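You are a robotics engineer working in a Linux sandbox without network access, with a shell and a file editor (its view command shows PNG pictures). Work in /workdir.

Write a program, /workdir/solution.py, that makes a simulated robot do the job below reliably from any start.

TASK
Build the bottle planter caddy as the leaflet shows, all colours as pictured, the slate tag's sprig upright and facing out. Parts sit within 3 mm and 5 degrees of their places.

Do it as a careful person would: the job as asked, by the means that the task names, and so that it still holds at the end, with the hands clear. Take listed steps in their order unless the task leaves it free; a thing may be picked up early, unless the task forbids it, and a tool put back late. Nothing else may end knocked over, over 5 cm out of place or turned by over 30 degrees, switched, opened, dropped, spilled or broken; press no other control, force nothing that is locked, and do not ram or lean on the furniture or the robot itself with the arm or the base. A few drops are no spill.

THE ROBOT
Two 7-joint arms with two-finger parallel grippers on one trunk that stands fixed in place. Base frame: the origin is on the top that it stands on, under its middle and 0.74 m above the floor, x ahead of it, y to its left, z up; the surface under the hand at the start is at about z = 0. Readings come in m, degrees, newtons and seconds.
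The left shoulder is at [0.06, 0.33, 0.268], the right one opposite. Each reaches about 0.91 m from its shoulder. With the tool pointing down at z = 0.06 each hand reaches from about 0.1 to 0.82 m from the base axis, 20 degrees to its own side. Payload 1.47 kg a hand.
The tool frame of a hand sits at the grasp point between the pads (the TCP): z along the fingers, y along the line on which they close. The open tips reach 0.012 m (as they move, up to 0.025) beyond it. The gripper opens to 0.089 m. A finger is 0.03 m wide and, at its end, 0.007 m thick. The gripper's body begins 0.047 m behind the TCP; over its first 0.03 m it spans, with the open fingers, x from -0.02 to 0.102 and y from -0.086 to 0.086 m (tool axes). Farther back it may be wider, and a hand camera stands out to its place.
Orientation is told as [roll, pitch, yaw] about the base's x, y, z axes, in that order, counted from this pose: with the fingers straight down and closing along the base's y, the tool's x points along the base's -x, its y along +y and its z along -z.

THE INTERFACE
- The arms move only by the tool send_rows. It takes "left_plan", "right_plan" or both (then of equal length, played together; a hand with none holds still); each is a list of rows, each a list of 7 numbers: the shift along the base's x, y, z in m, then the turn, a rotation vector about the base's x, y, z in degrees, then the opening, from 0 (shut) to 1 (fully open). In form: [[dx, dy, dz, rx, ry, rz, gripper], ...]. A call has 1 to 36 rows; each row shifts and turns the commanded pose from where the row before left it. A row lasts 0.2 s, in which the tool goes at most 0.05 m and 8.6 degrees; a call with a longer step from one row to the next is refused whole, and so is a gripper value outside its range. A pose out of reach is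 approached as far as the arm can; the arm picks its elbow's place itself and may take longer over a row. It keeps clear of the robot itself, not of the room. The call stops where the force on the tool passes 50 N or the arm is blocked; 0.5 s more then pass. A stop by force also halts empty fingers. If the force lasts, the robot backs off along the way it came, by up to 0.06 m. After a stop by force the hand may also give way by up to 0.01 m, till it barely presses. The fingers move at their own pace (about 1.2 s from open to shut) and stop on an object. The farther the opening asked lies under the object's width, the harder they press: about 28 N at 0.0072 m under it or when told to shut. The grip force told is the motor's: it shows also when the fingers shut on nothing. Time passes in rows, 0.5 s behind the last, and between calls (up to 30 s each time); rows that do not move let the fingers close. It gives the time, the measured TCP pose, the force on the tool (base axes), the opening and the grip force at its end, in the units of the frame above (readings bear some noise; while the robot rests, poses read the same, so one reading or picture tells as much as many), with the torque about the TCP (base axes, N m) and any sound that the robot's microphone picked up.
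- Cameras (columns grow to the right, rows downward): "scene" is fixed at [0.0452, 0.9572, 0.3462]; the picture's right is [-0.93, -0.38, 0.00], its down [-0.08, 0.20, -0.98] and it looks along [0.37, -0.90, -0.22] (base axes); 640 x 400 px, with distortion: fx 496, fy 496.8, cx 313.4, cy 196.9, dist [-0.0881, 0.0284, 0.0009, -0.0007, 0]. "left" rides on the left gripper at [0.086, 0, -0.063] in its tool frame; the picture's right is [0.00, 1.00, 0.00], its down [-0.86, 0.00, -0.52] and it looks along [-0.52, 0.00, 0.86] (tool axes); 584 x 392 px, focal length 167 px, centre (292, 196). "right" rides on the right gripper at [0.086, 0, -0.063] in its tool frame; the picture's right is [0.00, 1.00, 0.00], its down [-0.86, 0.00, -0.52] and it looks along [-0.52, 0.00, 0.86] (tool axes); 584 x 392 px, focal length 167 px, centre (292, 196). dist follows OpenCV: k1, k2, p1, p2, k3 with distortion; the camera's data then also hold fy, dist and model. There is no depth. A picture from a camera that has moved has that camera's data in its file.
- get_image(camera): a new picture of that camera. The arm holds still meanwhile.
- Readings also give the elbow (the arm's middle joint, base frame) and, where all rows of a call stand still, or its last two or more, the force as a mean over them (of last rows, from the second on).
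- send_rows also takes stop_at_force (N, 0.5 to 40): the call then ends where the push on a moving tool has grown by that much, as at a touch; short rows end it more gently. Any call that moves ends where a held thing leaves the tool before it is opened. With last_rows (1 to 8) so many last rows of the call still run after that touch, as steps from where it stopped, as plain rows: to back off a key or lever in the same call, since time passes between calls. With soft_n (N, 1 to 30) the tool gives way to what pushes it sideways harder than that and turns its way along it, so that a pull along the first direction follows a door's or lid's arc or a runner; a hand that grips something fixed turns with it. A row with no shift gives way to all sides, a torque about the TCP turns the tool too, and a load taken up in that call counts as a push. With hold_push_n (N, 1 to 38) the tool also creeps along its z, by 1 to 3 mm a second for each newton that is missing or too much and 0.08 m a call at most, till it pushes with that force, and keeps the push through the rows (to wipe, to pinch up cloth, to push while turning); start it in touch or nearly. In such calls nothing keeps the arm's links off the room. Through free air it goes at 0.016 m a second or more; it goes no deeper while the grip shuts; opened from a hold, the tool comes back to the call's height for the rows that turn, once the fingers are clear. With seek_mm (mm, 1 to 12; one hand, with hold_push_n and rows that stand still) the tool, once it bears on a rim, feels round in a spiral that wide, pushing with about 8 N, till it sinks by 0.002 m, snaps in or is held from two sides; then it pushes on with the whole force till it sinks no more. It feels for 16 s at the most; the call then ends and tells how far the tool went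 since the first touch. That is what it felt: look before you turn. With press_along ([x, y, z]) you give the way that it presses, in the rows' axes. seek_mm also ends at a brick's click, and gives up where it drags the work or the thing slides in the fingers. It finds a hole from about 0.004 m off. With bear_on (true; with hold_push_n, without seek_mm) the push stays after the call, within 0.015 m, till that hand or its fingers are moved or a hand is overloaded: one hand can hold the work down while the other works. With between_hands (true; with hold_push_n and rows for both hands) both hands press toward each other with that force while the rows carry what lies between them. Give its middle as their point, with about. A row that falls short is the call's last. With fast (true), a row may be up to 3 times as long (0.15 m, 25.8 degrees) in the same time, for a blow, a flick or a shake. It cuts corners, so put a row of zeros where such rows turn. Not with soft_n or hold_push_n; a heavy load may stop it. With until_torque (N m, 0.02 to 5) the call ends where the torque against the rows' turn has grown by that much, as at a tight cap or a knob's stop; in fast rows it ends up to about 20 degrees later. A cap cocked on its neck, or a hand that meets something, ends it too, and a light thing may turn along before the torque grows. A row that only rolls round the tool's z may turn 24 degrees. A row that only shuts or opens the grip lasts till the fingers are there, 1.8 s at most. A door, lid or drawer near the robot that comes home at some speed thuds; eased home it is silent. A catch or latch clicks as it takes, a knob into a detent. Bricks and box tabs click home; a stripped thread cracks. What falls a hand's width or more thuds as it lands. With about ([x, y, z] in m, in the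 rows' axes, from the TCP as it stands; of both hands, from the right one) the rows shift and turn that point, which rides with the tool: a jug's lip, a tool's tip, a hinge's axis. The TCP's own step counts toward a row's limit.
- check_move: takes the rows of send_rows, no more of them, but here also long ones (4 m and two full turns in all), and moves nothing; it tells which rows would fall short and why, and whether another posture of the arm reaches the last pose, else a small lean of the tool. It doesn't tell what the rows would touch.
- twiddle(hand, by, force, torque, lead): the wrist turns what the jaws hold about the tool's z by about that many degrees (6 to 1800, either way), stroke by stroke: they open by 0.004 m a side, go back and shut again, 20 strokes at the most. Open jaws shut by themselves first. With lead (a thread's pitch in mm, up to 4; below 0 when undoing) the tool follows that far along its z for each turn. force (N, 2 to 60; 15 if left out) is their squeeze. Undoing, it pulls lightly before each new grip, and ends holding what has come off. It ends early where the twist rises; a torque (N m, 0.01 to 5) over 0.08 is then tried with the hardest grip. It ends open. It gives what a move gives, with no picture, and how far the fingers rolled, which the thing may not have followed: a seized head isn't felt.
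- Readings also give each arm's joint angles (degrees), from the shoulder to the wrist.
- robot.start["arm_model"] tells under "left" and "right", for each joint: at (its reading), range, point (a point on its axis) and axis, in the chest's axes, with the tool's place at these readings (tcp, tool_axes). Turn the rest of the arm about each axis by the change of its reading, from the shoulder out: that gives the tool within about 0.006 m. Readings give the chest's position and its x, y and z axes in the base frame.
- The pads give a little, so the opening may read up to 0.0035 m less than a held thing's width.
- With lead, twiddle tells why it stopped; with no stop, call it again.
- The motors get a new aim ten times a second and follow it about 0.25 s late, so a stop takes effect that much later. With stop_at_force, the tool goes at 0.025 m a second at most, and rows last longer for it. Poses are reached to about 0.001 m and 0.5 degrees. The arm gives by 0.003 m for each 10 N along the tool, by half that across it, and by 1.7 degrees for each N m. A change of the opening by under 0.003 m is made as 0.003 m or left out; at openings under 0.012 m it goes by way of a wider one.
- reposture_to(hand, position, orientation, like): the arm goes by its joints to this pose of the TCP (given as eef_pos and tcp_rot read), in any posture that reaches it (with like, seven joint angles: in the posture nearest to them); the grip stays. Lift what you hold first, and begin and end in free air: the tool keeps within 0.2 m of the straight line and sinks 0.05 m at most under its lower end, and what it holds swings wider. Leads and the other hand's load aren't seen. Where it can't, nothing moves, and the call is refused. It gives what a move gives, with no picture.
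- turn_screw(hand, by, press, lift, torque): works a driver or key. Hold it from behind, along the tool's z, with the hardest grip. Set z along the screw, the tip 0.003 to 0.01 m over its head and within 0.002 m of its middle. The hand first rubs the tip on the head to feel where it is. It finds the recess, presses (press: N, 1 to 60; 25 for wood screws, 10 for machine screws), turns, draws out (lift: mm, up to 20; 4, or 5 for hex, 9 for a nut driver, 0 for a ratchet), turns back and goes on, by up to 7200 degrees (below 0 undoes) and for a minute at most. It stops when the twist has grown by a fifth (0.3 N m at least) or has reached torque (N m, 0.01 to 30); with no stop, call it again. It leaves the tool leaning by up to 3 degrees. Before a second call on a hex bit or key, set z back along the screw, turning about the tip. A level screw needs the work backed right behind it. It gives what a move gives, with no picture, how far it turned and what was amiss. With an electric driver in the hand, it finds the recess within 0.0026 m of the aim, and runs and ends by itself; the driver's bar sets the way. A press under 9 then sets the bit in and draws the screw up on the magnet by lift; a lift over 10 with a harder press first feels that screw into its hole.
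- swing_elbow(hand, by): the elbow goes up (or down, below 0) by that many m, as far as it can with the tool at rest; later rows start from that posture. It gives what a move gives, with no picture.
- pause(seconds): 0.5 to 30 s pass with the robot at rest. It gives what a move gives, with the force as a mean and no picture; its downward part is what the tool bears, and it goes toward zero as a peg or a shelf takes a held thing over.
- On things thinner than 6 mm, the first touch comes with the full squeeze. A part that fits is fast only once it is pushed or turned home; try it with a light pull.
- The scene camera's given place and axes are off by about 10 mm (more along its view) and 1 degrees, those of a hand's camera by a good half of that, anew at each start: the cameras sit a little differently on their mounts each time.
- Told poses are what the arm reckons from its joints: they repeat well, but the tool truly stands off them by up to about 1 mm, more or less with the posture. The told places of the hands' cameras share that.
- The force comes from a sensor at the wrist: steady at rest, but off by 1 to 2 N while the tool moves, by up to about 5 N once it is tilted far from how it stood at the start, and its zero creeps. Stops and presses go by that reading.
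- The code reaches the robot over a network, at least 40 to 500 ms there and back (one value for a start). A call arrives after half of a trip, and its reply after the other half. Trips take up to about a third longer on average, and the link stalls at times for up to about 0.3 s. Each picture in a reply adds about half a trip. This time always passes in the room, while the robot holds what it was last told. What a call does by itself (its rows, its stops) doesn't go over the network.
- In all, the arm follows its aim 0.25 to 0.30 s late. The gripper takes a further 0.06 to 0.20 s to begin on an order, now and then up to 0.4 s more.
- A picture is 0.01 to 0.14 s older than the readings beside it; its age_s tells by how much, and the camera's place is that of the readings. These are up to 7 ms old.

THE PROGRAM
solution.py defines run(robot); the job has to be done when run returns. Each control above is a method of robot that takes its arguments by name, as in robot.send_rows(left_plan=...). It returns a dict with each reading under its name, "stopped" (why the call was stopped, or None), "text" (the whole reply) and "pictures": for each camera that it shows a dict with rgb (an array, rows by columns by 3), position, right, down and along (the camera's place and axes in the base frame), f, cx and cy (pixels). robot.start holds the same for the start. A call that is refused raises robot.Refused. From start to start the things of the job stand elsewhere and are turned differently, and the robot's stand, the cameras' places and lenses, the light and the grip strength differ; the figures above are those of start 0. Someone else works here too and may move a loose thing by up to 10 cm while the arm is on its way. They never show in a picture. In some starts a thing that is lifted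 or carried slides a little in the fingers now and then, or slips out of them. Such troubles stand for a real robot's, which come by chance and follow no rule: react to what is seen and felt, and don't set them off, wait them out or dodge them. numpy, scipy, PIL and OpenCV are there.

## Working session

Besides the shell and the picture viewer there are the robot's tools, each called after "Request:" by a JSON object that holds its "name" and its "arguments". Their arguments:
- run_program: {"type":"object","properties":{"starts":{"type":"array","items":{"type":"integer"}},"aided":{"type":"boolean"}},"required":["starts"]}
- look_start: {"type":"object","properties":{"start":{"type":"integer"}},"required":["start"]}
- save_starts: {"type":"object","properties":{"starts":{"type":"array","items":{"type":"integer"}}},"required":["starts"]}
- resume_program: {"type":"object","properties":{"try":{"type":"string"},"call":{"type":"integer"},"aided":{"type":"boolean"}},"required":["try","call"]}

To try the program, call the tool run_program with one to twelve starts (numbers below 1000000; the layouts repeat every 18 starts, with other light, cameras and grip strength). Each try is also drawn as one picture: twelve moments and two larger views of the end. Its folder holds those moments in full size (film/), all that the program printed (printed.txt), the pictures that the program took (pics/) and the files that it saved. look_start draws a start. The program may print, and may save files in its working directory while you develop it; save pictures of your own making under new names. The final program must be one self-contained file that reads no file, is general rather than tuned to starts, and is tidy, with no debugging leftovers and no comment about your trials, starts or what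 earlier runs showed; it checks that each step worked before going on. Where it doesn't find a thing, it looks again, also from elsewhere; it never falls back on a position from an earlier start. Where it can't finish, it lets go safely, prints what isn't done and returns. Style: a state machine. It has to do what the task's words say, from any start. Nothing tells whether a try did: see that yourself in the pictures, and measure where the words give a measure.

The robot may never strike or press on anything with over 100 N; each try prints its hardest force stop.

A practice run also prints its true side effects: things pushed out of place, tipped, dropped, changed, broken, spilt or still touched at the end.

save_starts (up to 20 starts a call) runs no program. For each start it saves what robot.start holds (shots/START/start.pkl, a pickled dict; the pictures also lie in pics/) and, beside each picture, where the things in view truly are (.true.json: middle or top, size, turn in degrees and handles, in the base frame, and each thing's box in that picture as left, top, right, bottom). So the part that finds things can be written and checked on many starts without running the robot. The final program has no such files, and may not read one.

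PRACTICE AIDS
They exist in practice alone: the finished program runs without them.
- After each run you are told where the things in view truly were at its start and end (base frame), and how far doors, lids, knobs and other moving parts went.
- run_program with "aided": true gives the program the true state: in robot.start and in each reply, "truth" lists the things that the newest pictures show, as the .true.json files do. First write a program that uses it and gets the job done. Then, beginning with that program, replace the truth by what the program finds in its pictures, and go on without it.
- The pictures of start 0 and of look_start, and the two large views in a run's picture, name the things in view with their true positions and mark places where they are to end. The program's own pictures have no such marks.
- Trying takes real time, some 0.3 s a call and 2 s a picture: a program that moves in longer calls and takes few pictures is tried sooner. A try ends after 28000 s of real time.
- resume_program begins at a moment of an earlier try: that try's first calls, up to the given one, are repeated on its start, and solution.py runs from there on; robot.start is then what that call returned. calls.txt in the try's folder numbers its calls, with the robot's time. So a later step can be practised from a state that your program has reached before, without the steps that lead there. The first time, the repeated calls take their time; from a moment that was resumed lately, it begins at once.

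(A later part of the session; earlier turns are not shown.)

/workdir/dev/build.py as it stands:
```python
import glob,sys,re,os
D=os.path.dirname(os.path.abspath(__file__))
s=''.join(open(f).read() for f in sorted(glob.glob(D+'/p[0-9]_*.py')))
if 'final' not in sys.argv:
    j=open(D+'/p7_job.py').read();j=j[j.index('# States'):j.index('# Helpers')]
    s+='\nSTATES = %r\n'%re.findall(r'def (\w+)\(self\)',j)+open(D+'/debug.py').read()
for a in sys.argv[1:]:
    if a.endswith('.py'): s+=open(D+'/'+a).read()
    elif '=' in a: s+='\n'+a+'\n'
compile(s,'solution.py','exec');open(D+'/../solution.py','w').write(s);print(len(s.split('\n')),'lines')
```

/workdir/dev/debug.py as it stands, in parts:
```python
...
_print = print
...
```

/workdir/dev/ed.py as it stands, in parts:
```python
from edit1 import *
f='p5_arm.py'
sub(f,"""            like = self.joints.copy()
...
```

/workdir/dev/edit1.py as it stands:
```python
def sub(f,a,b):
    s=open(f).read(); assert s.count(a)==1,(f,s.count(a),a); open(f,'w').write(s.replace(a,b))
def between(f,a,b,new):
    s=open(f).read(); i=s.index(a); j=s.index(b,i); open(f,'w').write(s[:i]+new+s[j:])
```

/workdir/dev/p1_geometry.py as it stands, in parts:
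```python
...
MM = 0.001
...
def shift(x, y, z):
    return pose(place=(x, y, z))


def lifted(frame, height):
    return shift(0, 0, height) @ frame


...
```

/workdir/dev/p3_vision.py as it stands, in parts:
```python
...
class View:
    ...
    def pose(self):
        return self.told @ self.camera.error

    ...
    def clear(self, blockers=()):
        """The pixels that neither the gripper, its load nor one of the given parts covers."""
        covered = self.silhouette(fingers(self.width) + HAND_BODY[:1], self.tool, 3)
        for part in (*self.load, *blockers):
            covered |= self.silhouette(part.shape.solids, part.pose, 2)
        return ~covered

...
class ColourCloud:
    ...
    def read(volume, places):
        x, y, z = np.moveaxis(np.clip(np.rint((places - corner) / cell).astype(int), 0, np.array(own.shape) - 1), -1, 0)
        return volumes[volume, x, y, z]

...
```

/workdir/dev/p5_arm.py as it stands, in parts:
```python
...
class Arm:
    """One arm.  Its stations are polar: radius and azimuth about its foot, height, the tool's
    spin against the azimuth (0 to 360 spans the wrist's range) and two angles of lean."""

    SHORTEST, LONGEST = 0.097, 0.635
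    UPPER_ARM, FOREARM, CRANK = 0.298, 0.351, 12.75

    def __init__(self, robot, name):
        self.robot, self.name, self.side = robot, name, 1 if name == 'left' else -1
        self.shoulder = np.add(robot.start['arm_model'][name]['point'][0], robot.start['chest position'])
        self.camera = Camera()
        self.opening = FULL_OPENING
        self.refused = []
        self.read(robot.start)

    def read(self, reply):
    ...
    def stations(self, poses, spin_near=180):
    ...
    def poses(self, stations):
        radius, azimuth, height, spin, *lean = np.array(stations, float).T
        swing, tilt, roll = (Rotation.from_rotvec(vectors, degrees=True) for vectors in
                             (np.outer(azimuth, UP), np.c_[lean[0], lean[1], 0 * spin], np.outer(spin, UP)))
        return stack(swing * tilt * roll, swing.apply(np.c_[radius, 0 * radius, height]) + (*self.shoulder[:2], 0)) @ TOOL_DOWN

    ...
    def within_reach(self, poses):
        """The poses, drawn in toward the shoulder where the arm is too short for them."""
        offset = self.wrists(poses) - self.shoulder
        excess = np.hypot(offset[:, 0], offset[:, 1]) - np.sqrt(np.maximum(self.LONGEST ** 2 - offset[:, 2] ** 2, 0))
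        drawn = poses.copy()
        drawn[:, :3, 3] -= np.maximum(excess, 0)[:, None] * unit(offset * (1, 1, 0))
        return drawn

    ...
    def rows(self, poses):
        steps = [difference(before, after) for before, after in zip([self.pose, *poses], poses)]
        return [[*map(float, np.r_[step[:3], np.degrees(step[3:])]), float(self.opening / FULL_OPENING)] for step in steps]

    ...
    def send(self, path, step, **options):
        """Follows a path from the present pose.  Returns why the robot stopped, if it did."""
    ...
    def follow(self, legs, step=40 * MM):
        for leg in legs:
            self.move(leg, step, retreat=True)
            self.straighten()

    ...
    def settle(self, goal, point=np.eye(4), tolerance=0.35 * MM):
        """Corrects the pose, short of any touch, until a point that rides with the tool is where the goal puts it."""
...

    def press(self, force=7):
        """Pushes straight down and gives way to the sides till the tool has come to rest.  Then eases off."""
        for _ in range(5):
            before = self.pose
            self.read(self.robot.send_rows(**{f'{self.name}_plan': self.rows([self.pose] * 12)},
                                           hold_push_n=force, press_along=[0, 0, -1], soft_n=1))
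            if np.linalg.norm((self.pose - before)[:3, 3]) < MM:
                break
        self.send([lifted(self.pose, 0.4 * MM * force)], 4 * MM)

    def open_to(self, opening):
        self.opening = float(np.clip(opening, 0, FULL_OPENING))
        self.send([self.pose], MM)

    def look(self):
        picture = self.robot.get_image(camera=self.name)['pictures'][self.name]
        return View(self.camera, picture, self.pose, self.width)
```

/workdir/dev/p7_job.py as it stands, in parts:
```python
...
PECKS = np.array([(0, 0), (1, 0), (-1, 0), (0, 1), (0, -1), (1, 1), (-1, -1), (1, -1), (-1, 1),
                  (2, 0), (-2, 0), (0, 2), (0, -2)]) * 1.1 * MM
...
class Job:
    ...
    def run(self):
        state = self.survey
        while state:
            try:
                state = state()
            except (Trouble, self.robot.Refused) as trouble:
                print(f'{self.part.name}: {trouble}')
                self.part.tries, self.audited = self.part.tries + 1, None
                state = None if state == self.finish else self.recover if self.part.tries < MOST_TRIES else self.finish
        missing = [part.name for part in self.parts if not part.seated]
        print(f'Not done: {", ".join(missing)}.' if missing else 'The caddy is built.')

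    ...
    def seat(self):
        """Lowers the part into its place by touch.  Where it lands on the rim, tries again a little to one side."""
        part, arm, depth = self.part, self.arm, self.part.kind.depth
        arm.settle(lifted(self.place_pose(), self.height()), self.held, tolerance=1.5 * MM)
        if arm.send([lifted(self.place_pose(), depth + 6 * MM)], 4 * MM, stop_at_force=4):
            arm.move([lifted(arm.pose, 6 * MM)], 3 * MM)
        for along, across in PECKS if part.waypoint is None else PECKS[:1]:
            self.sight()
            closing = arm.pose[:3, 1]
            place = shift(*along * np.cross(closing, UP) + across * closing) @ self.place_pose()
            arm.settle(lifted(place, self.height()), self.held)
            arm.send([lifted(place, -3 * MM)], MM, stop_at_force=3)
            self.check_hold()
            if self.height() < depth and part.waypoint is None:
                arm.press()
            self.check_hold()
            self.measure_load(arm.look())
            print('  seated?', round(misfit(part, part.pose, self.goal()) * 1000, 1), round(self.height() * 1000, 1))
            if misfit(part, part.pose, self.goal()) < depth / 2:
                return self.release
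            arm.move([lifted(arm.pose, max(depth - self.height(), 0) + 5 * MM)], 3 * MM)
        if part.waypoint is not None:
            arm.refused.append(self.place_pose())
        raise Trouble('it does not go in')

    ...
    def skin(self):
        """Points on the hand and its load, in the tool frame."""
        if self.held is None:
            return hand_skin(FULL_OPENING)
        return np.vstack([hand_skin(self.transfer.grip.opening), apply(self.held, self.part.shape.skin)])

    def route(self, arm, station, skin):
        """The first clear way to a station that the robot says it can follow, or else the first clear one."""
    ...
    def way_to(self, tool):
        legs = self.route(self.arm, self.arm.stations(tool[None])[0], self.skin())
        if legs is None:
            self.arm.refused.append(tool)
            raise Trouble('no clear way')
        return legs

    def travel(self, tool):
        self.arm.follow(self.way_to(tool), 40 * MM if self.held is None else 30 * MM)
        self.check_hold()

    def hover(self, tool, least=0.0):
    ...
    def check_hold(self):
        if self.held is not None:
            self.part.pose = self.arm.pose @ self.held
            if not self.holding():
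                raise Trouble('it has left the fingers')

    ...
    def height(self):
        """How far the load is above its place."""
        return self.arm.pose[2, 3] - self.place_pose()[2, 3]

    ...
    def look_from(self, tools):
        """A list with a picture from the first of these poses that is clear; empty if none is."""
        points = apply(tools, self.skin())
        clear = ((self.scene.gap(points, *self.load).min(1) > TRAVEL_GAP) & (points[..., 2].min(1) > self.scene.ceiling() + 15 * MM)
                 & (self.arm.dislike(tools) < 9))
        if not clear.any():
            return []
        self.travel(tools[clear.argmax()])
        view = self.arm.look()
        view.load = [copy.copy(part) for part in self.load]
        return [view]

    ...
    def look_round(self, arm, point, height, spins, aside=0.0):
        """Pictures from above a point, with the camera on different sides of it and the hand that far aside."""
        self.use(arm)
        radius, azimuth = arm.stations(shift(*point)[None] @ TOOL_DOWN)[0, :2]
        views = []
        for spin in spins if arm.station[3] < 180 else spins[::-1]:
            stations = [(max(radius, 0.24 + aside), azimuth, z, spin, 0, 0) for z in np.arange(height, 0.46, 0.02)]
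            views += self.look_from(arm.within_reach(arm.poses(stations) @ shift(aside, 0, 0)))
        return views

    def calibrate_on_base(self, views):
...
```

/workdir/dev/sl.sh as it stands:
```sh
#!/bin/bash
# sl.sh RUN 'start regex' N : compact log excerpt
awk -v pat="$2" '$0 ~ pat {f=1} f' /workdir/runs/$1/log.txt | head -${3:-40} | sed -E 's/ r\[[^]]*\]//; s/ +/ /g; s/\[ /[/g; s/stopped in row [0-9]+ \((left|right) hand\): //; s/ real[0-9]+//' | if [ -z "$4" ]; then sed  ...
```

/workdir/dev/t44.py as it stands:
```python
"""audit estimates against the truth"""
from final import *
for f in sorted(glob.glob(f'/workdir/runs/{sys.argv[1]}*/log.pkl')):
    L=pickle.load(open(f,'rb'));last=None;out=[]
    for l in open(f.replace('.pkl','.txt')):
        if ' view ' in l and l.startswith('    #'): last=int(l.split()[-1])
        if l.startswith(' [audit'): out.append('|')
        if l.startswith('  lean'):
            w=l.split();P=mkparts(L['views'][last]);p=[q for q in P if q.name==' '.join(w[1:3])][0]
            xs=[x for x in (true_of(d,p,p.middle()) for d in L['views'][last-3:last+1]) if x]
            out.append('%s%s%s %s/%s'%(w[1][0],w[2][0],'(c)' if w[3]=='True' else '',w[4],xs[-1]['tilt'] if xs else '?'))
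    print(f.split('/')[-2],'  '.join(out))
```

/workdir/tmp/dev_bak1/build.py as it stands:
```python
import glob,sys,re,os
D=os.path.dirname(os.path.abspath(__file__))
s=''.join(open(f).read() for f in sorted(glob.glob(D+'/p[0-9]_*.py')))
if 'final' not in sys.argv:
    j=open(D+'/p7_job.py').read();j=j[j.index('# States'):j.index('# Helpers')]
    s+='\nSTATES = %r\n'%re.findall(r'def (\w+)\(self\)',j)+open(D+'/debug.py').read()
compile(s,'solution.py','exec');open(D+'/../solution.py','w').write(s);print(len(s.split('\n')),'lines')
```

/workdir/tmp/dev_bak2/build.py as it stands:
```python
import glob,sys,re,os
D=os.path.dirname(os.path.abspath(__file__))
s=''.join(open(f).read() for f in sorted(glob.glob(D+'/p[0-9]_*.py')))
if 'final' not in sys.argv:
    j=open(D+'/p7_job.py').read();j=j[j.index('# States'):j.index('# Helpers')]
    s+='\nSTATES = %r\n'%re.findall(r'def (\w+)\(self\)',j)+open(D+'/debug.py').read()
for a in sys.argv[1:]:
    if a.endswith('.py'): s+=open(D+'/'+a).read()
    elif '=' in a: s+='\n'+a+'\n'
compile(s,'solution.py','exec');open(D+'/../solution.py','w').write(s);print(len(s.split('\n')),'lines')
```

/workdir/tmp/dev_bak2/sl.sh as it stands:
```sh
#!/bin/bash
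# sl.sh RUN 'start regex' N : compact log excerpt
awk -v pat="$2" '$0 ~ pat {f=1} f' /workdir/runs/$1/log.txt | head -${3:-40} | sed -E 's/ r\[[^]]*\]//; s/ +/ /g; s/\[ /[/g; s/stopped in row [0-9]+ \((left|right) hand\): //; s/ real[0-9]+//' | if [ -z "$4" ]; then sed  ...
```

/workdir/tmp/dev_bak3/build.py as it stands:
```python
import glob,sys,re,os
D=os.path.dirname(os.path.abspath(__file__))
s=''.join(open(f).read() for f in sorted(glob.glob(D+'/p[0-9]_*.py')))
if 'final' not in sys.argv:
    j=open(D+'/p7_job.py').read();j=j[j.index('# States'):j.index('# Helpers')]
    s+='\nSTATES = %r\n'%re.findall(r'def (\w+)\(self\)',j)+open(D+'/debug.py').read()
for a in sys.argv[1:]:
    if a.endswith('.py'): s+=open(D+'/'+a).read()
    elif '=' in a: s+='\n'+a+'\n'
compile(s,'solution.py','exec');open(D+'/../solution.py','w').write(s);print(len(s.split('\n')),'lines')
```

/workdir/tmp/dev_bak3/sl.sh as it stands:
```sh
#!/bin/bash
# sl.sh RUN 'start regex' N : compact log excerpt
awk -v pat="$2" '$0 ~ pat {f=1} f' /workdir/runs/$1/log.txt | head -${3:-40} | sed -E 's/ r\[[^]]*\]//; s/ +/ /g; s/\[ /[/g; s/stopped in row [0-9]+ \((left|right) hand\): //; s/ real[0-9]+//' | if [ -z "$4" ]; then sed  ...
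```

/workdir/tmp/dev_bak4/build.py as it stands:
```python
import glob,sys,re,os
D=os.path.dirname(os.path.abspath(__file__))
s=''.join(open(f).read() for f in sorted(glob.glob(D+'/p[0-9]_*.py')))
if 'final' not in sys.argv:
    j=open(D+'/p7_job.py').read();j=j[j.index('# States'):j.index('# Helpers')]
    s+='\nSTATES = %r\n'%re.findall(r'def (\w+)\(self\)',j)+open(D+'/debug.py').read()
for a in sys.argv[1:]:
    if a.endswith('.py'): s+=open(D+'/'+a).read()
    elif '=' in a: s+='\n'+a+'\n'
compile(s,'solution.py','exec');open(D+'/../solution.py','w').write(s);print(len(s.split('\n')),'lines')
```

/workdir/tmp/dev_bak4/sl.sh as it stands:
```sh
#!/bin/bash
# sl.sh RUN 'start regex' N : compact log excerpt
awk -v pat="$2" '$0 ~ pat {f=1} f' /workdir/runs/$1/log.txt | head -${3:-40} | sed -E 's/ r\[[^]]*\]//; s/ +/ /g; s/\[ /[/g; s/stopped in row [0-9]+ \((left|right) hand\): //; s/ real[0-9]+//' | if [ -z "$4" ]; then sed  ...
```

```bash
cd /workdir/dev; W=200 ./sl.sh 029_start21 '.seat. green succ' 24; echo; W=200 ./sl.sh 029_start21 '.seat. purple succ' 24; echo;  W=200 ./sl.sh 029_start21 '.seat. yellow succ' 24; cat ../runs/028_start57/printed.txt | cut -c1-250 | head -20
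```

```text
 [seat] green succulent t1029
 #224 t1031 l n3 d[0.3 -0.6 -8.8] g38 F4 -> p[280.2 104.5 177.9] w50.4 F[0.1 0.3 -0.3] 
 #225 view 49
 base 0.85 [0.1 0.2 -0.1 -0. 0. -0. ]
 #226 t1033 l n1 d[-0.1 0.1 0. ] g38 F5 -> p[280.2 104.4 178. ] w50.4 F[-0.2 0.3 -0.4] 
 #227 t1042 l n36 d[-0.2 0.3 -35.8] g38 F3 -> p[279.9 104. 142.6] w50.4 F[-0.5 0.7 0. ] touch; the commanded pose now lies on the row's line, as fa
 #228 t1045 l n12 d[0. 0. 0.] g38 press -> p[279.7 104.4 142.3] w50.4 F[-1.1 0.7 6.8] 
 #229 t1047 l n1 d[0. 0. 2.8] g38 -> p[279. 105.4 142.7] w50.4 F[0.7 -1.2 2.5] 
 #230 view 50
 seated? 2.8 2.5
 [release] green succulent t1047
 #231 t1049 l n1 d[0. 0. 0.] g59 -> p[278.3 106.5 141.5] w59.2 F[0. 0.3 -0.3] 
 #232 t1051 l n5 d[0. 0. 49.6] g59 -> p[277.9 105.9 190.9] w59.2 F[0. 0.3 -0.4] 
 [verify] green succulent t1051
 #233 view 51
 check green succulent 1 1.2 0.49 0.56
 [choose] green succulent t1051
 [plan] purple succulent t1051
 #234 check every row is in reac
 #235 check every row is in reac
 option left 1.8 open 0.066 [[391.0, -78.0, 61.0, 98.0, -1.0, -0.0], [369.0, -53.0, 140.0, 115.0, 0.0, -0.0]]
 [approach] purple succulent t1051
 #236 check every row is in reac
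 #237 t1058 l n6 d[-133.8 -157.7 0. ] g89 -> p[143.7 -52.1 191.1] w88.8 F[-0.2 -0.1 -0.2] 

 [seat] purple succulent t1081
 #255 t1084 l n3 d[-0.6 0.5 -8.9] g38 F4 -> p[281.6 34.6 178.5] w50.8 F[-0.2 0.3 -0.3] 
 #256 view 55
 base 0.71 [-0.1 0.2 0. 0. 0. 0. ]
 #257 t1086 l n1 d[0.4 0.4 -0. ] g38 F5 -> p[282.7 35.1 178.7] w50.8 F[-0.2 0.1 -0.3] 
 #258 t1087 l n1 d[-0.4 0.1 -0.1] g38 F5 -> p[281.7 35.8 178.7] w50.8 F[-0.1 0.3 -0.4] 
 #259 t1088 l n1 d[0.2 -0.5 -0.1] g38 F5 -> p[282.5 35. 178.7] w50.8 F[0.1 0.3 -0.4] 
 #260 t1089 l n1 d[-0.2 0.2 -0.1] g38 F5 -> p[282.5 35. 178.6] w50.8 F[-0.1 0.2 -0.3] 
 #261 t1097 l n36 d[-0.4 0.2 -35.4] g38 F3 -> p[281.5 35. 142.5] w50.8 F[0.4 0.2 -0.3] 
 #262 t1099 l n5 d[-0. 0. -4.9] g38 F3 -> p[282.1 34.9 141.8] w50.8 F[0.2 0.7 0.3] touch; the commanded pose now lies on the row's line, as far
 #263 t1102 l n12 d[0. 0. 0.] g38 press -> p[282.3 35.4 141.5] w50.8 F[-0.1 0.3 6.8] 
 #264 t1104 l n1 d[0. 0. 2.8] g38 -> p[282. 36. 141.7] w50.8 F[1. -0.9 2.1] 
 #265 view 56
 seated? 0.9 0.4
 [release] purple succulent t1104
 #266 t1106 l n1 d[0. 0. 0.] g59 -> p[281.6 36.7 140.8] w58.8 F[-0.3 0.1 -0.2] 
 #267 t1109 l n6 d[0. 0. 50.6] g59 -> p[281.4 36.5 191.4] w58.8 F[-0.1 0. -0.4] 
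 [verify] purple succulent t1109
 #268 view 57
 check purple succulent 1 1.6 0.56 0.53
 [choose] purple succulent t1109
 [plan] yellow succulent t1109
 #269 check every row is in reac
 #270 t1113 l n5 d[0. 0. 188.6] g89 -> p[281. 36.8 378.9] w88.8 F[-0.1 -0.1 -0.5] 

 [seat] yellow succulent t1167
 #298 t1169 r n1 d[1.9 0.6 0. ] g38 F5 -> p[286.6 -40.3 186.1] w50.0 F[-0.5 0.1 -1.2] 
 #299 t1170 r n3 d[-0.3 0.3 -8.6] g38 F4 -> p[286.1 -40.5 177.7] w50.0 F[-0.7 -0.3 -0.9] 
 #300 view 61
 base 0.73 [-0. -0.3 0.1 -0. 0. -0. ]
 #301 t1172 r n1 d[0. 0.3 0. ] g38 F5 -> p[286.9 -39.9 177.8] w50.0 F[-0.5 -0.1 -1. ] 
 #302 t1174 r n1 d[-0.5 -0.4 -0.1] g38 F5 -> p[285.5 -40.1 177.7] w50.0 F[-0.2 0. -1.4] 
 #303 t1175 r n1 d[0.6 -0.1 0. ] g38 F5 -> p[286.5 -39.7 177.7] w50.0 F[-0.2 -0.3 -1.1] 
 #304 t1176 r n1 d[-0.2 -0.5 -0. ] g38 F5 -> p[285.5 -40.4 177.1] w50.0 F[-0.4 -0.1 -1.2] 
 #305 t1184 r n36 d[0.7 0.1 -35.9] g38 F3 -> p[285.9 -39.9 142. ] w50.0 F[-0.3 0.5 0.3] 
 #306 t1186 r n4 d[0.1 0. -4. ] g38 F3 -> p[286.5 -40.3 142. ] w50.0 F[-0.5 0.9 -0.1] touch; the commanded pose now lies on the row's line, as fa
 #307 t1189 r n12 d[0. 0. 0.] g38 press -> p[286.1 -37.7 141. ] w50.0 F[-1.1 1.6 6.4] 
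 #308 t1193 r n12 d[0. 0. 0.] g38 press -> p[285.9 -37.6 141. ] w50.0 F[0.2 0.2 6.1] 
 #309 t1194 r n1 d[0. 0. 2.8] g38 -> p[285.6 -37.4 141.1] w50.0 F[0.7 1.2 2.7] 
 #310 view 62
 seated? 3.2 0.9
 [release] yellow succulent t1194
 #311 t1196 r n1 d[0. 0. 0.] g59 -> p[285.5 -37.5 141.1] w58.8 F[-0.3 -0.2 -0.9] 
 #312 t1199 r n6 d[0. 0. 53.8] g59 -> p[284.7 -39. 193.7] w58.8 F[-0.4 -0.1 -0.7] 
 [verify] yellow succulent t1199
 #313 view 63
 check yellow succulent 1 3.3 0.43 0.44
 [choose] yellow succulent t1199
 [audit] slate tag t1199
4 0 0 [287.3 -39.5 140.4] [287.  -38.3 139.4] [286.2 -37.  139. ] [-1.3  0.4  4. ] 0.3 [('blue b', [285.0, -35.0, 72.0], 3), ('yellow', [285.0, -36.0, 111.0], 0)]
4 0 7 [287.2 -34.  140.7] [287.  -35.4 139.4] [286.9 -36.6 139. ] [-1.3 -1.4  5. ] 0.5 [('blue b', [285.0, -36.0, 72.0], 2), ('yellow', [286.0, -35.0, 111.0], 0)]
4 3.5 4 [290.2 -36.2 141.7] [288.2 -36.5 140.4] [287.  -36.4 139. ] [-2.7 -1.1  5.1] 0.2 [('blue b', [285.0, -36.0, 72.0], 2), ('yellow', [286.0, -35.0, 111.0], 0)]
4 -3.5 4 [285.3 -36.5 140.1] [286.1 -36.9 139.1] [286.2 -36.8 139. ] [-0.8 -0.3  5.3] 0.4 [('blue b', [285.0, -36.0, 72.0], 1), ('yellow', [285.0, -36.0, 111.0], 0)]
7 0 0 [287.  -39.9 140.4] [286.1 -37.4 139. ] [285.8 -36.9 138.8] [ 0.  -0.6  6.2] 0.5 [('blue b', [285.0, -35.0, 72.0], 2), ('yellow', [285.0, -36.0, 111.0], 0)]
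7 0 7 [287.6 -34.1 141. ] [287.2 -36.6 139. ] [287.  -36.5 139. ] [-0.6 -1.   5.9] 0.4 [('blue b', [285.0, -36.0, 72.0], 2), ('yellow', [286.0, -35.0, 111.0], 1)]
7 3.5 4 [290.7 -36.1 142.2] [287.8 -36.3 138.9] [287.4 -36.5 138.8] [-0.6 -0.8  6. ] 0.6 [('blue b', [285.0, -35.0, 72.0], 2), ('yellow', [286.0, -35.0, 111.0], 1)]
7 -3.5 4 [284.4 -36.5 139.5] [286.1 -36.3 138.8] [286.1 -36.3 138.8] [-1.2 -1.   6.8] 0.4 [('blue b', [285.0, -36.0, 72.0], 2), ('yellow', [285.0, -35.0, 111.0], 0)]
10 0 0 [286.7 -40.  140.2] [285.7 -36.8 138.7] [285.6 -37.  138.7] [-0.8 -0.5  9.8] 0.4 [('blue b', [284.0, -35.0, 72.0], 3), ('yellow', [285.0, -36.0, 111.0], 0)]
Traceback (most recent call last):
  File "solution.py", line 1998, in run
    arm.move([lifted(arm.pose, 0.012)], 3 * MM)
    ~~~~~~~~^^^^^^^^^^^^^^^^^^^^^^^^^^^^^^^^^^^
  File "solution.py", line 1168, in move
    raise Trouble(f'the {self.name} hand did not arrive ({stopped or "out of reach"})')
<run_path>.Trouble: the right hand did not arrive (out of reach)
```

```bash
cd /workdir/dev; cat > xease.py <<'EOF'

def run(robot):
    arm = Arm(robot, HAND); arm.opening = 0.038; top = arm.pose.copy()
    def push(force, n=12):
        arm.read(robot.send_rows(**{HAND + '_plan': arm.rows([arm.pose] * n)}, hold_push_n=force, press_along=[0, 0, -1], soft_n=1))
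    def rep(force):
        for i in range(5):
            before = arm.pose; push(force)
            if np.linalg.norm((arm.pose - before)[:3, 3]) < MM: break
        return i + 1
    for name, force in (('plain', 7), ('plain', 4), ('fb', 7), ('fb', 4), ('soft', 7)):
        for dx, dy in ((0, 0), (2, 0), (0, 2), (-2, -1.5)):
            p = shift(dx * MM, dy * MM, -0.026) @ top
            arm.send([p], 5 * MM); arm.settle(p); free = arm.force
            arm.send([lifted(p, -0.02)], MM, stop_at_force=3)
            n = rep(force); rest = arm.pose
            if name == 'soft': push(2, 8)
            else: arm.send([lifted(rest, 0.4 * MM * force)], 4 * MM)
            if name == 'fb': arm.send([shift(*0.6 * MM * (arm.force - free) * (1, 1, 0)) @ rest], 4 * MM)
            a, F = (arm.pose - rest)[:3, 3] * 1e3, arm.force - free
            arm.send([lifted(arm.pose, 0.005)], 3 * MM)
            b = (arm.pose - rest)[:3, 3] * 1e3
            _print(name, force, n, rest[:3, 3] * 1e3, 'eased', a, 'F', F, 'free', b[:2], round(np.hypot(*b[:2]), 1))
        r = robot.get_image(camera=HAND)
        _print([(x['name'][:12], x['tilt']) for x in r['truth'] if 'succ' in x['name'] or 'neck' in x['name']])
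EOF
python3 build.py xease.py "HAND='left'"
```

```text
2016 lines
```

Request:
{"name": "resume_program", "arguments": {"try": "029_start21", "call": 226, "aided": true}}

```text
start 21: the program ran to its end; ended at 818 s after 201 calls; force stops 0; side effects: none; picture: runs/030_start21/film.png
truly, at the start (base frame, m): caddy base middle [0.275, 0.034, 0.017], turned -88.0 degrees; green bottle cup middle [0.234, 0.456, 0.035], turned -172.0 degrees; green bottle neck middle [0.483, 0.358, 0.04], turned 83.0 degrees; green succulent middle [0.394, -0.137, 0.031], turned 153.0 degrees; amber bottle cup middle [0.376, 0.503, 0.035], turned 172.0 degrees; amber bottle neck middle [0.148, 0.202, 0.04], turned 59.0 degrees; purple succulent middle [0.143, -0.053, 0.031], turned 61.0 degrees; blue bottle cup middle [0.359, 0.257, 0.035], turned 93.0 degrees; blue bottle neck middle [0.208, 0.291, 0.04], turned -135.0 degrees; yellow succulent middle [0.586, -0.213, 0.031], turned -42.0 degrees; end board middle [0.315, -0.25, 0.115], turned 0.0 degrees; end board middle [0.385, -0.25, 0.115], turned 0.0 degrees; handle bar middle [0.406, 0.062, 0.019], turned -83.0 degrees; engraved slate tag middle [0.245, -0.25, 0.037], turned -90.0 degrees; red lantern pane middle [0.392, -0.358, 0.071], turned -90.0 degrees; green lantern pane middle [0.342, -0.358, 0.071], turned -90.0 degrees
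truly, at the end (base frame, m): caddy base middle [0.275, 0.034, 0.017], turned -88.0 degrees; green bottle cup middle [0.297, 0.469, 0.035], turned -177.0 degrees; green bottle neck middle [0.483, 0.358, 0.04], turned 83.0 degrees; green succulent middle [0.394, -0.137, 0.031], turned 153.0 degrees; amber bottle cup middle [0.376, 0.503, 0.035], turned 172.0 degrees; amber bottle neck middle [0.148, 0.202, 0.04], turned 59.0 degrees; purple succulent middle [0.143, -0.053, 0.031], turned 61.0 degrees; blue bottle cup middle [0.359, 0.257, 0.035], turned 93.0 degrees; blue bottle neck middle [0.208, 0.291, 0.04], turned -135.0 degrees; yellow succulent middle [0.586, -0.213, 0.031], turned -42.0 degrees; end board middle [0.315, -0.25, 0.115], turned 0.0 degrees; handle bar middle [0.406, 0.062, 0.019], turned -83.0 degrees; engraved slate tag middle [0.245, -0.25, 0.037], turned -90.0 degrees; bottle neck rack middle [0.315, 0.37, 0.017], turned -90.0 degrees; grooved post middle [0.343, -0.77, 0.075], turned -90.0 degrees; handle rest middle [0.406, 0.062, 0.006], turned -83.0 degrees
truly, parts that move: door lever turns from 0 (shut) to 40 (open) degrees: -0 at the start, -0 to -0 on the way, -0 at the end
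F [ 0.4 -0.1  3.6] free [-1.6 -0.6] 1.7
plain 7 1 [283.3 435.8  93.2] eased [-0.6 -0.9  0.2] F [0.2 0.2 1. ] free [-1.3 -0.8] 1.5
plain 7 1 [282.5 438.4  93.8] eased [-0.4 -0.3  0.4] F [0.8 0.1 2.4] free [-1.5 -0.6] 1.6
plain 7 5 [279.5 433.1  88.7] eased [-0.7 -0.2  1. ] F [ 0.2 -0.8  3.4] free [-1.8 -0.8] 2.0
[('green bottle', 0), ('green succul', 0), ('amber bottle', 0), ('purple succu', 0), ('blue bottle ', 0), ('yellow succu', 0), ('bottle neck ', 0)]
plain 4 1 [283.  435.6  93.9] eased [-1.1  0.3  0.2] F [ 0.2 -0.9  2.4] free [-1.8  0.1] 1.8
plain 4 1 [284.2 436.   94.1] eased [-0.8 -0.4  0. ] F [0.6 0.3 0.6] free [-0.7 -0.4] 0.8
plain 4 1 [282.6 438.1  93.8] eased [-0.1 -0.1  0.1] F [-0.6  0.   0.8] free [-0.4 -0.1] 0.4
plain 4 1 [280.4 433.9  93.6] eased [-0.8 -0.5 -0.3] F [-0.2  0.   0.1] free [-1.2  0. ] 1.2
[('green bottle', 0), ('green succul', 0), ('amber bottle', 0), ('purple succu', 0), ('blue bottle ', 0), ('yellow succu', 0), ('bottle neck ', 0)]
fb 7 5 [282.2 435.1  89.6] eased [ 0.8 -0.3  0.5] F [-0.2 -0.2  4.9] free [ 1.  -0.7] 1.2
fb 7 3 [283.8 435.3  91.8] eased [-1.1  0.1  0. ] F [ 0.  -0.6  3.2] free [-1.4 -0.1] 1.4
fb 7 2 [283.  437.3  92.7] eased [-0.3 -0.3  0.4] F [-0.2  0.7  3.1] free [-0.9 -0.5] 1.0
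fb 7 4 [279.4 434.8  90. ] eased [-0.1  0.   0.5] F [-0.1 -0.8  4.4] free [-1.2  0.1] 1.2
[('green bottle', 0), ('green succul', 0), ('amber bottle', 0), ('purple succu', 0), ('blue bottle ', 0), ('yellow succu', 0), ('bottle neck ', 0)]
fb 4 1 [282.2 435.5  93.8] eased [ 0.  -0.4  0. ] F [-1.4 -1.2  3.5] free [0.6 0.4] 0.7
fb 4 1 [284.2 435.7  94.1] eased [-0.5 -0.3  0.1] F [-0.2 -0.1  3.2] free [-0.3  0.1] 0.3
fb 4 1 [282.4 438.   93.7] eased [0.  0.1 0. ] F [-0.3 -0.4  0.6] free [0.4 0.7] 0.8
fb 4 5 [279.3 433.8  24.4] eased [-0.6 -0.5  0. ] F [0.2 0.2 0.2] free [-0.8 -0.1] 0.8
[('green bottle', 0), ('green succul', 0), ('amber bottle', 0), ('purple succu', 0), ('blue bottle ', 0), ('yellow succu', 0), ('bottle neck ', 0)]
soft 7 1 [283.4 435.3  93.4] eased [-1.4 -0.4  0. ] F [ 0.3 -0.7  2.8] free [-1.9 -0.3] 1.9
soft 7 2 [283.7 435.2  92.2] eased [-0.8 -1.   0.5] F [ 0.2 -0.2  2.8] free [-1.3 -1.1] 1.7
soft 7 2 [281.6 438.2  92.2] eased [-1.4 -1.7  0.6] F [ 0.2 -0.2  2.8] free [-1.7 -1.4] 2.2
soft 7 4 [280.2 434.5  24.2] eased [-0.5 -0.4  0.2] F [-0.5 -0.3  3.9] free [-1.2 -1.2] 1.7
[('green bottle', 0), ('green succul', 0), ('amber bottle', 0), ('purple succu', 0), ('blue bottle ', 0), ('yellow succu', 0), ('bottle neck ', 0)]
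```

```bash
cd /workdir/runs; wc -l 029_start21/calls.txt; head -3 029_start21/calls.txt | cut -c1-200; grep -n -E "10(29|31|33|42)\b" 029_start21/calls.txt | cut -c1-160 | head; head -3 029_start21/log.txt | cut -c1-150
```

```text
877 029_start21/calls.txt
1 1.0 s send_rows
2 2.2 s send_rows
3 2.7 s check_move
575:575 1029.3 s get_image
576:576 1031.2 s send_rows
577:577 1031.8 s get_image
578:578 1033.2 s send_rows
579:579 1042.0 s send_rows
 [choose] base t0 real344
 [search] green neck t0 real344
    #1 view 0
```

Request:
{"name": "resume_program", "arguments": {"try": "029_start21", "call": 578, "aided": true}}

```text
start 21: the program ran to its end; ended at 1385 s after 183 calls; force stops 0; side effects: cd plant green is still touched; picture: runs/031_start21/film.png
truly, at the start (base frame, m): caddy base middle [0.275, 0.034, 0.017], turned -88.0 degrees; green bottle cup middle [0.234, 0.456, 0.035], turned -172.0 degrees; green bottle neck middle [0.483, 0.358, 0.04], turned 83.0 degrees; green succulent middle [0.394, -0.137, 0.031], turned 153.0 degrees; amber bottle cup middle [0.376, 0.503, 0.035], turned 172.0 degrees; amber bottle neck middle [0.148, 0.202, 0.04], turned 59.0 degrees; purple succulent middle [0.143, -0.053, 0.031], turned 61.0 degrees; blue bottle cup middle [0.359, 0.257, 0.035], turned 93.0 degrees; blue bottle neck middle [0.208, 0.291, 0.04], turned -135.0 degrees; yellow succulent middle [0.586, -0.213, 0.031], turned -42.0 degrees; end board middle [0.315, -0.25, 0.115], turned 0.0 degrees; end board middle [0.385, -0.25, 0.115], turned 0.0 degrees; handle bar middle [0.406, 0.062, 0.019], turned -83.0 degrees; engraved slate tag middle [0.245, -0.25, 0.037], turned -90.0 degrees; red lantern pane middle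 [0.392, -0.358, 0.071], turned -90.0 degrees; green lantern pane middle [0.342, -0.358, 0.071], turned -90.0 degrees
truly, at the end (base frame, m): caddy base middle [0.275, 0.034, 0.017], turned -88.0 degrees; green bottle cup middle [0.281, 0.104, 0.049], turned 105.0 degrees; green bottle neck middle [0.281, 0.104, 0.071], turned 15.0 degrees; green succulent middle [0.28, 0.105, 0.115], turned 163.0 degrees; amber bottle cup middle [0.282, 0.035, 0.049], turned 94.0 degrees; amber bottle neck middle [0.282, 0.035, 0.071], turned 49.0 degrees; purple succulent middle [0.143, -0.053, 0.031], turned 61.0 degrees; blue bottle cup middle [0.285, -0.034, 0.049], turned 55.0 degrees; blue bottle neck middle [0.284, -0.034, 0.072], turned 179.0 degrees; yellow succulent middle [0.586, -0.213, 0.031], turned -42.0 degrees; end board middle [0.315, -0.25, 0.115], turned 0.0 degrees; handle bar middle [0.406, 0.062, 0.019], turned -83.0 degrees; engraved slate tag middle [0.245, -0.25, 0.037], turned -90.0 degrees; handle rest middle [0.406, 0.062, 0.006], turned -83.0 degrees; planter leaflet middle [0.574, 0.06, 0.133], turned -90.0 degrees; bottle neck rack middle [0.315, 0.37, 0.017], turned -90.0 degrees
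truly, parts that move: door lever turns from 0 (shut) to 40 (open) degrees: -0 at the start, -0 to -0 on the way, -0 at the end
0.9 -1.4  2.4] free [-0.9  0.9] 1.3
plain 7 2 [280.  104.4 142.3] eased [-0.1  0.3  0.1] F [ 0.8 -1.7  3.6] free [-0.8  1.8] 2.0
plain 7 1 [280.5 104.8 142.2] eased [-0.1  0.2  0.2] F [ 0.6 -1.1  2.7] free [-1.3  1.6] 2.1
plain 7 2 [279.8 104.5 142.2] eased [-0.3  0.4  0.3] F [ 1.1 -1.6  2.3] free [-1.2  1.5] 1.9
[('green bottle', 1), ('green succul', 0), ('amber bottle', 0), ('purple succu', 0), ('blue bottle ', 0), ('yellow succu', 0), ('bottle neck ', 0)]
plain 4 1 [280.  104.1 142.2] eased [-0.1  0.2  0. ] F [ 0.8 -1.   2.6] free [-0.6  1. ] 1.2
plain 4 1 [281.9 103.9 142.8] eased [-0.6  0.8 -0.4] F [-1.  -0.6  1.3] free [-0.7  0.8] 1.1
plain 4 2 [280.4 104.7 142.2] eased [-0.2  0.2  0.1] F [ 0.7 -1.4  2.6] free [-1.   0.7] 1.2
plain 4 2 [280.6 103.8 142.1] eased [-0.3  0.4  0.2] F [ 0.8 -1.   2.5] free [-1.5  1.3] 2.0
[('green bottle', 0), ('green succul', 0), ('amber bottle', 0), ('purple succu', 0), ('blue bottle ', 0), ('yellow succu', 0), ('bottle neck ', 0)]
fb 7 1 [279.9 103.8 142.2] eased [ 0.2 -0.2 -0.1] F [0.4 1.5 5.3] free [-0.1  0.2] 0.2
fb 7 2 [280.8 104.  142.1] eased [0.  0.1 0.1] F [-0.2 -0.3  3.9] free [-0.6  0.8] 1.0
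fb 7 2 [280.6 104.7 142.1] eased [-0.1  0.1  0.2] F [ 0.6 -1.   3.1] free [-0.5  0.1] 0.5
fb 7 2 [280.4 104.4 142.1] eased [ 0.  -0.1  0.1] F [ 0.1 -0.1  4.2] free [-0.9  1.3] 1.6
[('green bottle', 0), ('green succul', 1), ('amber bottle', 0), ('purple succu', 0), ('blue bottle ', 0), ('yellow succu', 0), ('bottle neck ', 0)]
fb 4 1 [280.6 104.  142.4] eased [-0.1  0.1  0. ] F [ 1.1 -0.5  3.1] free [-0.3  0.1] 0.3
fb 4 1 [281.7 103.9 142.3] eased [-0.7  0.4 -0.1] F [-0.7 -0.8  2.8] free [-0.5  0. ] 0.5
fb 4 2 [280.7 104.7 142.2] eased [0. 0. 0.] F [ 0.  -0.4  2.9] free [-0.2 -0.1] 0.2
fb 4 2 [280.3 104.3 142.2] eased [-0.4  0.   0. ] F [1.3 0.2 3.1] free [-0.8 -0.3] 0.9
[('green bottle', 0), ('green succul', 0), ('amber bottle', 0), ('purple succu', 0), ('blue bottle ', 0), ('yellow succu', 0), ('bottle neck ', 0)]
soft 7 1 [280.4 104.5 142.1] eased [-0.6  0.6  0.4] F [ 0.7 -1.2  2.9] free [-0.7  1.3] 1.5
soft 7 2 [280.8 104.3 142.1] eased [-0.1  0.5  0.1] F [ 1.4 -0.3  4. ] free [-0.8  1.5] 1.7
soft 7 2 [280.9 104.8 142. ] eased [-0.1  0.7  0.3] F [ 0.8 -0.8  2.7] free [-0.6  1.2] 1.3
soft 7 2 [280.8 104.6 142. ] eased [-0.6  0.4  0.2] F [ 0.8 -1.2  3.4] free [-1.2  1.1] 1.6
[('green bottle', 0), ('green succul', 1), ('amber bottle', 0), ('purple succu', 0), ('blue bottle ', 0), ('yellow succu', 0), ('bottle neck ', 0)]
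```

```bash
cd /workdir/dev; cat > e1.py <<'EOF'
from edit1 import *
between('p5_arm.py','    def press(self, force=7):','    def open_to(', '''    def press(self, unloaded):
        """Pushes straight down and gives way to the sides till the tool has come to rest.

        Then eases off and takes out any strain to the side, which would tilt the load as the fingers open.
        """
        for _ in range(6):
            before = self.pose
            self.read(self.robot.send_rows(**{f'{self.name}_plan': self.rows([self.pose] * 12)},
                                           hold_push_n=self.PUSH, press_along=[0, 0, -1], soft_n=1))
            if np.linalg.norm((self.pose - before)[:3, 3]) < 0.8 * MM:
                break
        rest = self.pose
        self.send([lifted(rest, 0.7 * self.GIVE * self.PUSH)], 4 * MM)
        self.send([shift(*self.GIVE * np.clip(self.force - unloaded, -2.5, 2.5)[:2], 0) @ rest], 4 * MM)

''')
sub('p5_arm.py','''    UPPER_ARM, FOREARM, CRANK = 0.298, 0.351, 12.75
''','''    UPPER_ARM, FOREARM, CRANK = 0.298, 0.351, 12.75
    PUSH, GIVE = 5, 0.65 * MM  # newtons, and how far a held part yields to each
''')
sub('p7_job.py','''        for along, across in PECKS if part.waypoint is None else PECKS[:1]:''','''        for along, across in PECKS * (1 + self.setbacks / 3) if part.waypoint is None else PECKS[:1]:''')
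sub('p7_job.py','''            arm.send([lifted(place, -3 * MM)], MM, stop_at_force=3)
''','''            unloaded = arm.force
            arm.send([lifted(place, -3 * MM)], MM, stop_at_force=3)
''')
sub('p7_job.py','arm.press()','arm.press(unloaded)')
sub('p7_job.py','max(depth - self.height(), 0) + 5 * MM)], 3 * MM)','max(depth - self.height(), 0) + 6 * MM)], 3 * MM)')
sub('p7_job.py','''    def travel(self, tool):
        self.arm.follow(self.way_to(tool), 40 * MM if self.held is None else 30 * MM)
        self.check_hold()
''','''    def follow(self, legs):
        self.arm.follow(legs, 40 * MM if self.held is None else 30 * MM)
        self.check_hold()

    def travel(self, tool):
        self.follow(self.way_to(tool))
''')
sub('p7_job.py','''        if not clear.any():
            return []
        self.travel(tools[clear.argmax()])
''','''        legs = self.route(self.arm, self.arm.stations(tools[clear])[0], self.skin()) if clear.any() else None
        if legs is None:
            return []
        self.follow(legs)
''')
sub('p7_job.py','''first of these poses that is clear; empty if none is."""''','''first of these poses that is clear; empty if there is none, or no way to it."""''')
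sub('p7_job.py','''            views += self.look_from(arm.within_reach(arm.poses(stations) @ shift(aside, 0, 0)))
        return views
''','''            views += self.look_from(arm.within_reach(arm.poses(stations) @ shift(aside, 0, 0)))
        return views or [arm.look()]
''')
sub('p7_job.py','except (Trouble, self.robot.Refused) as trouble:','except (Trouble, self.robot.Refused, ValueError) as trouble:')
EOF
python3 e1.py && python3 build.py; python3 t44.py 026 | cut -c1-220; python3 t44.py 027 | cut -c1-220
```

```text
2000 lines
026_start52 
026_start53 
026_start54 
026_start55 
026_start56 
026_start57 
027_start21 
027_start52 |  gn 2.9/3  an 2.1/2  bn 6.6/6  |  gn(c) 3.1/3  an 1.7/2  bn 1.1/1  |  gs 2.2/2  ps 10.1/12  ys 2.0/1  |  gn(c) 2.5/2  an 2.0/2  bn(c) 1.1/1  |  gs 2.5/2  ps 2.5/0  ys 1.6/2
027_start56 |  gn 5.5/5  an 7.9/8  bn 5.3/5  |  gn(c) 2.9/3  an(c) 3.3/3  bn 1.2/1  |  gn(c) 3.3/3  an(c) 2.7/3  bn 1.3/1  |  gn(c) 3.3/3  an(c) 3.2/3  bn 1.2/1  |  gn(c) 4.0/3  an(c) 3.4/3  bn 1.3/1  |  gs 1.9/1  ps 0.9
027_start57 |  gn 0.7/1  an 0.6/0  bn 4.5/4  |  gs 0.9/1  ps 1.7/1  ys 13.5/13  |  gn(c) 0.5/1  an(c) 2.7/0  bn 4.0/4  |  gs 1.1/1  ps 1.9/1  ys 13.1/11  |  gn(c) 0.6/1  an(c) 2.5/0  |  gn(c) 1.0/1  an(c) 3.2/0  |  gs 0.
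```

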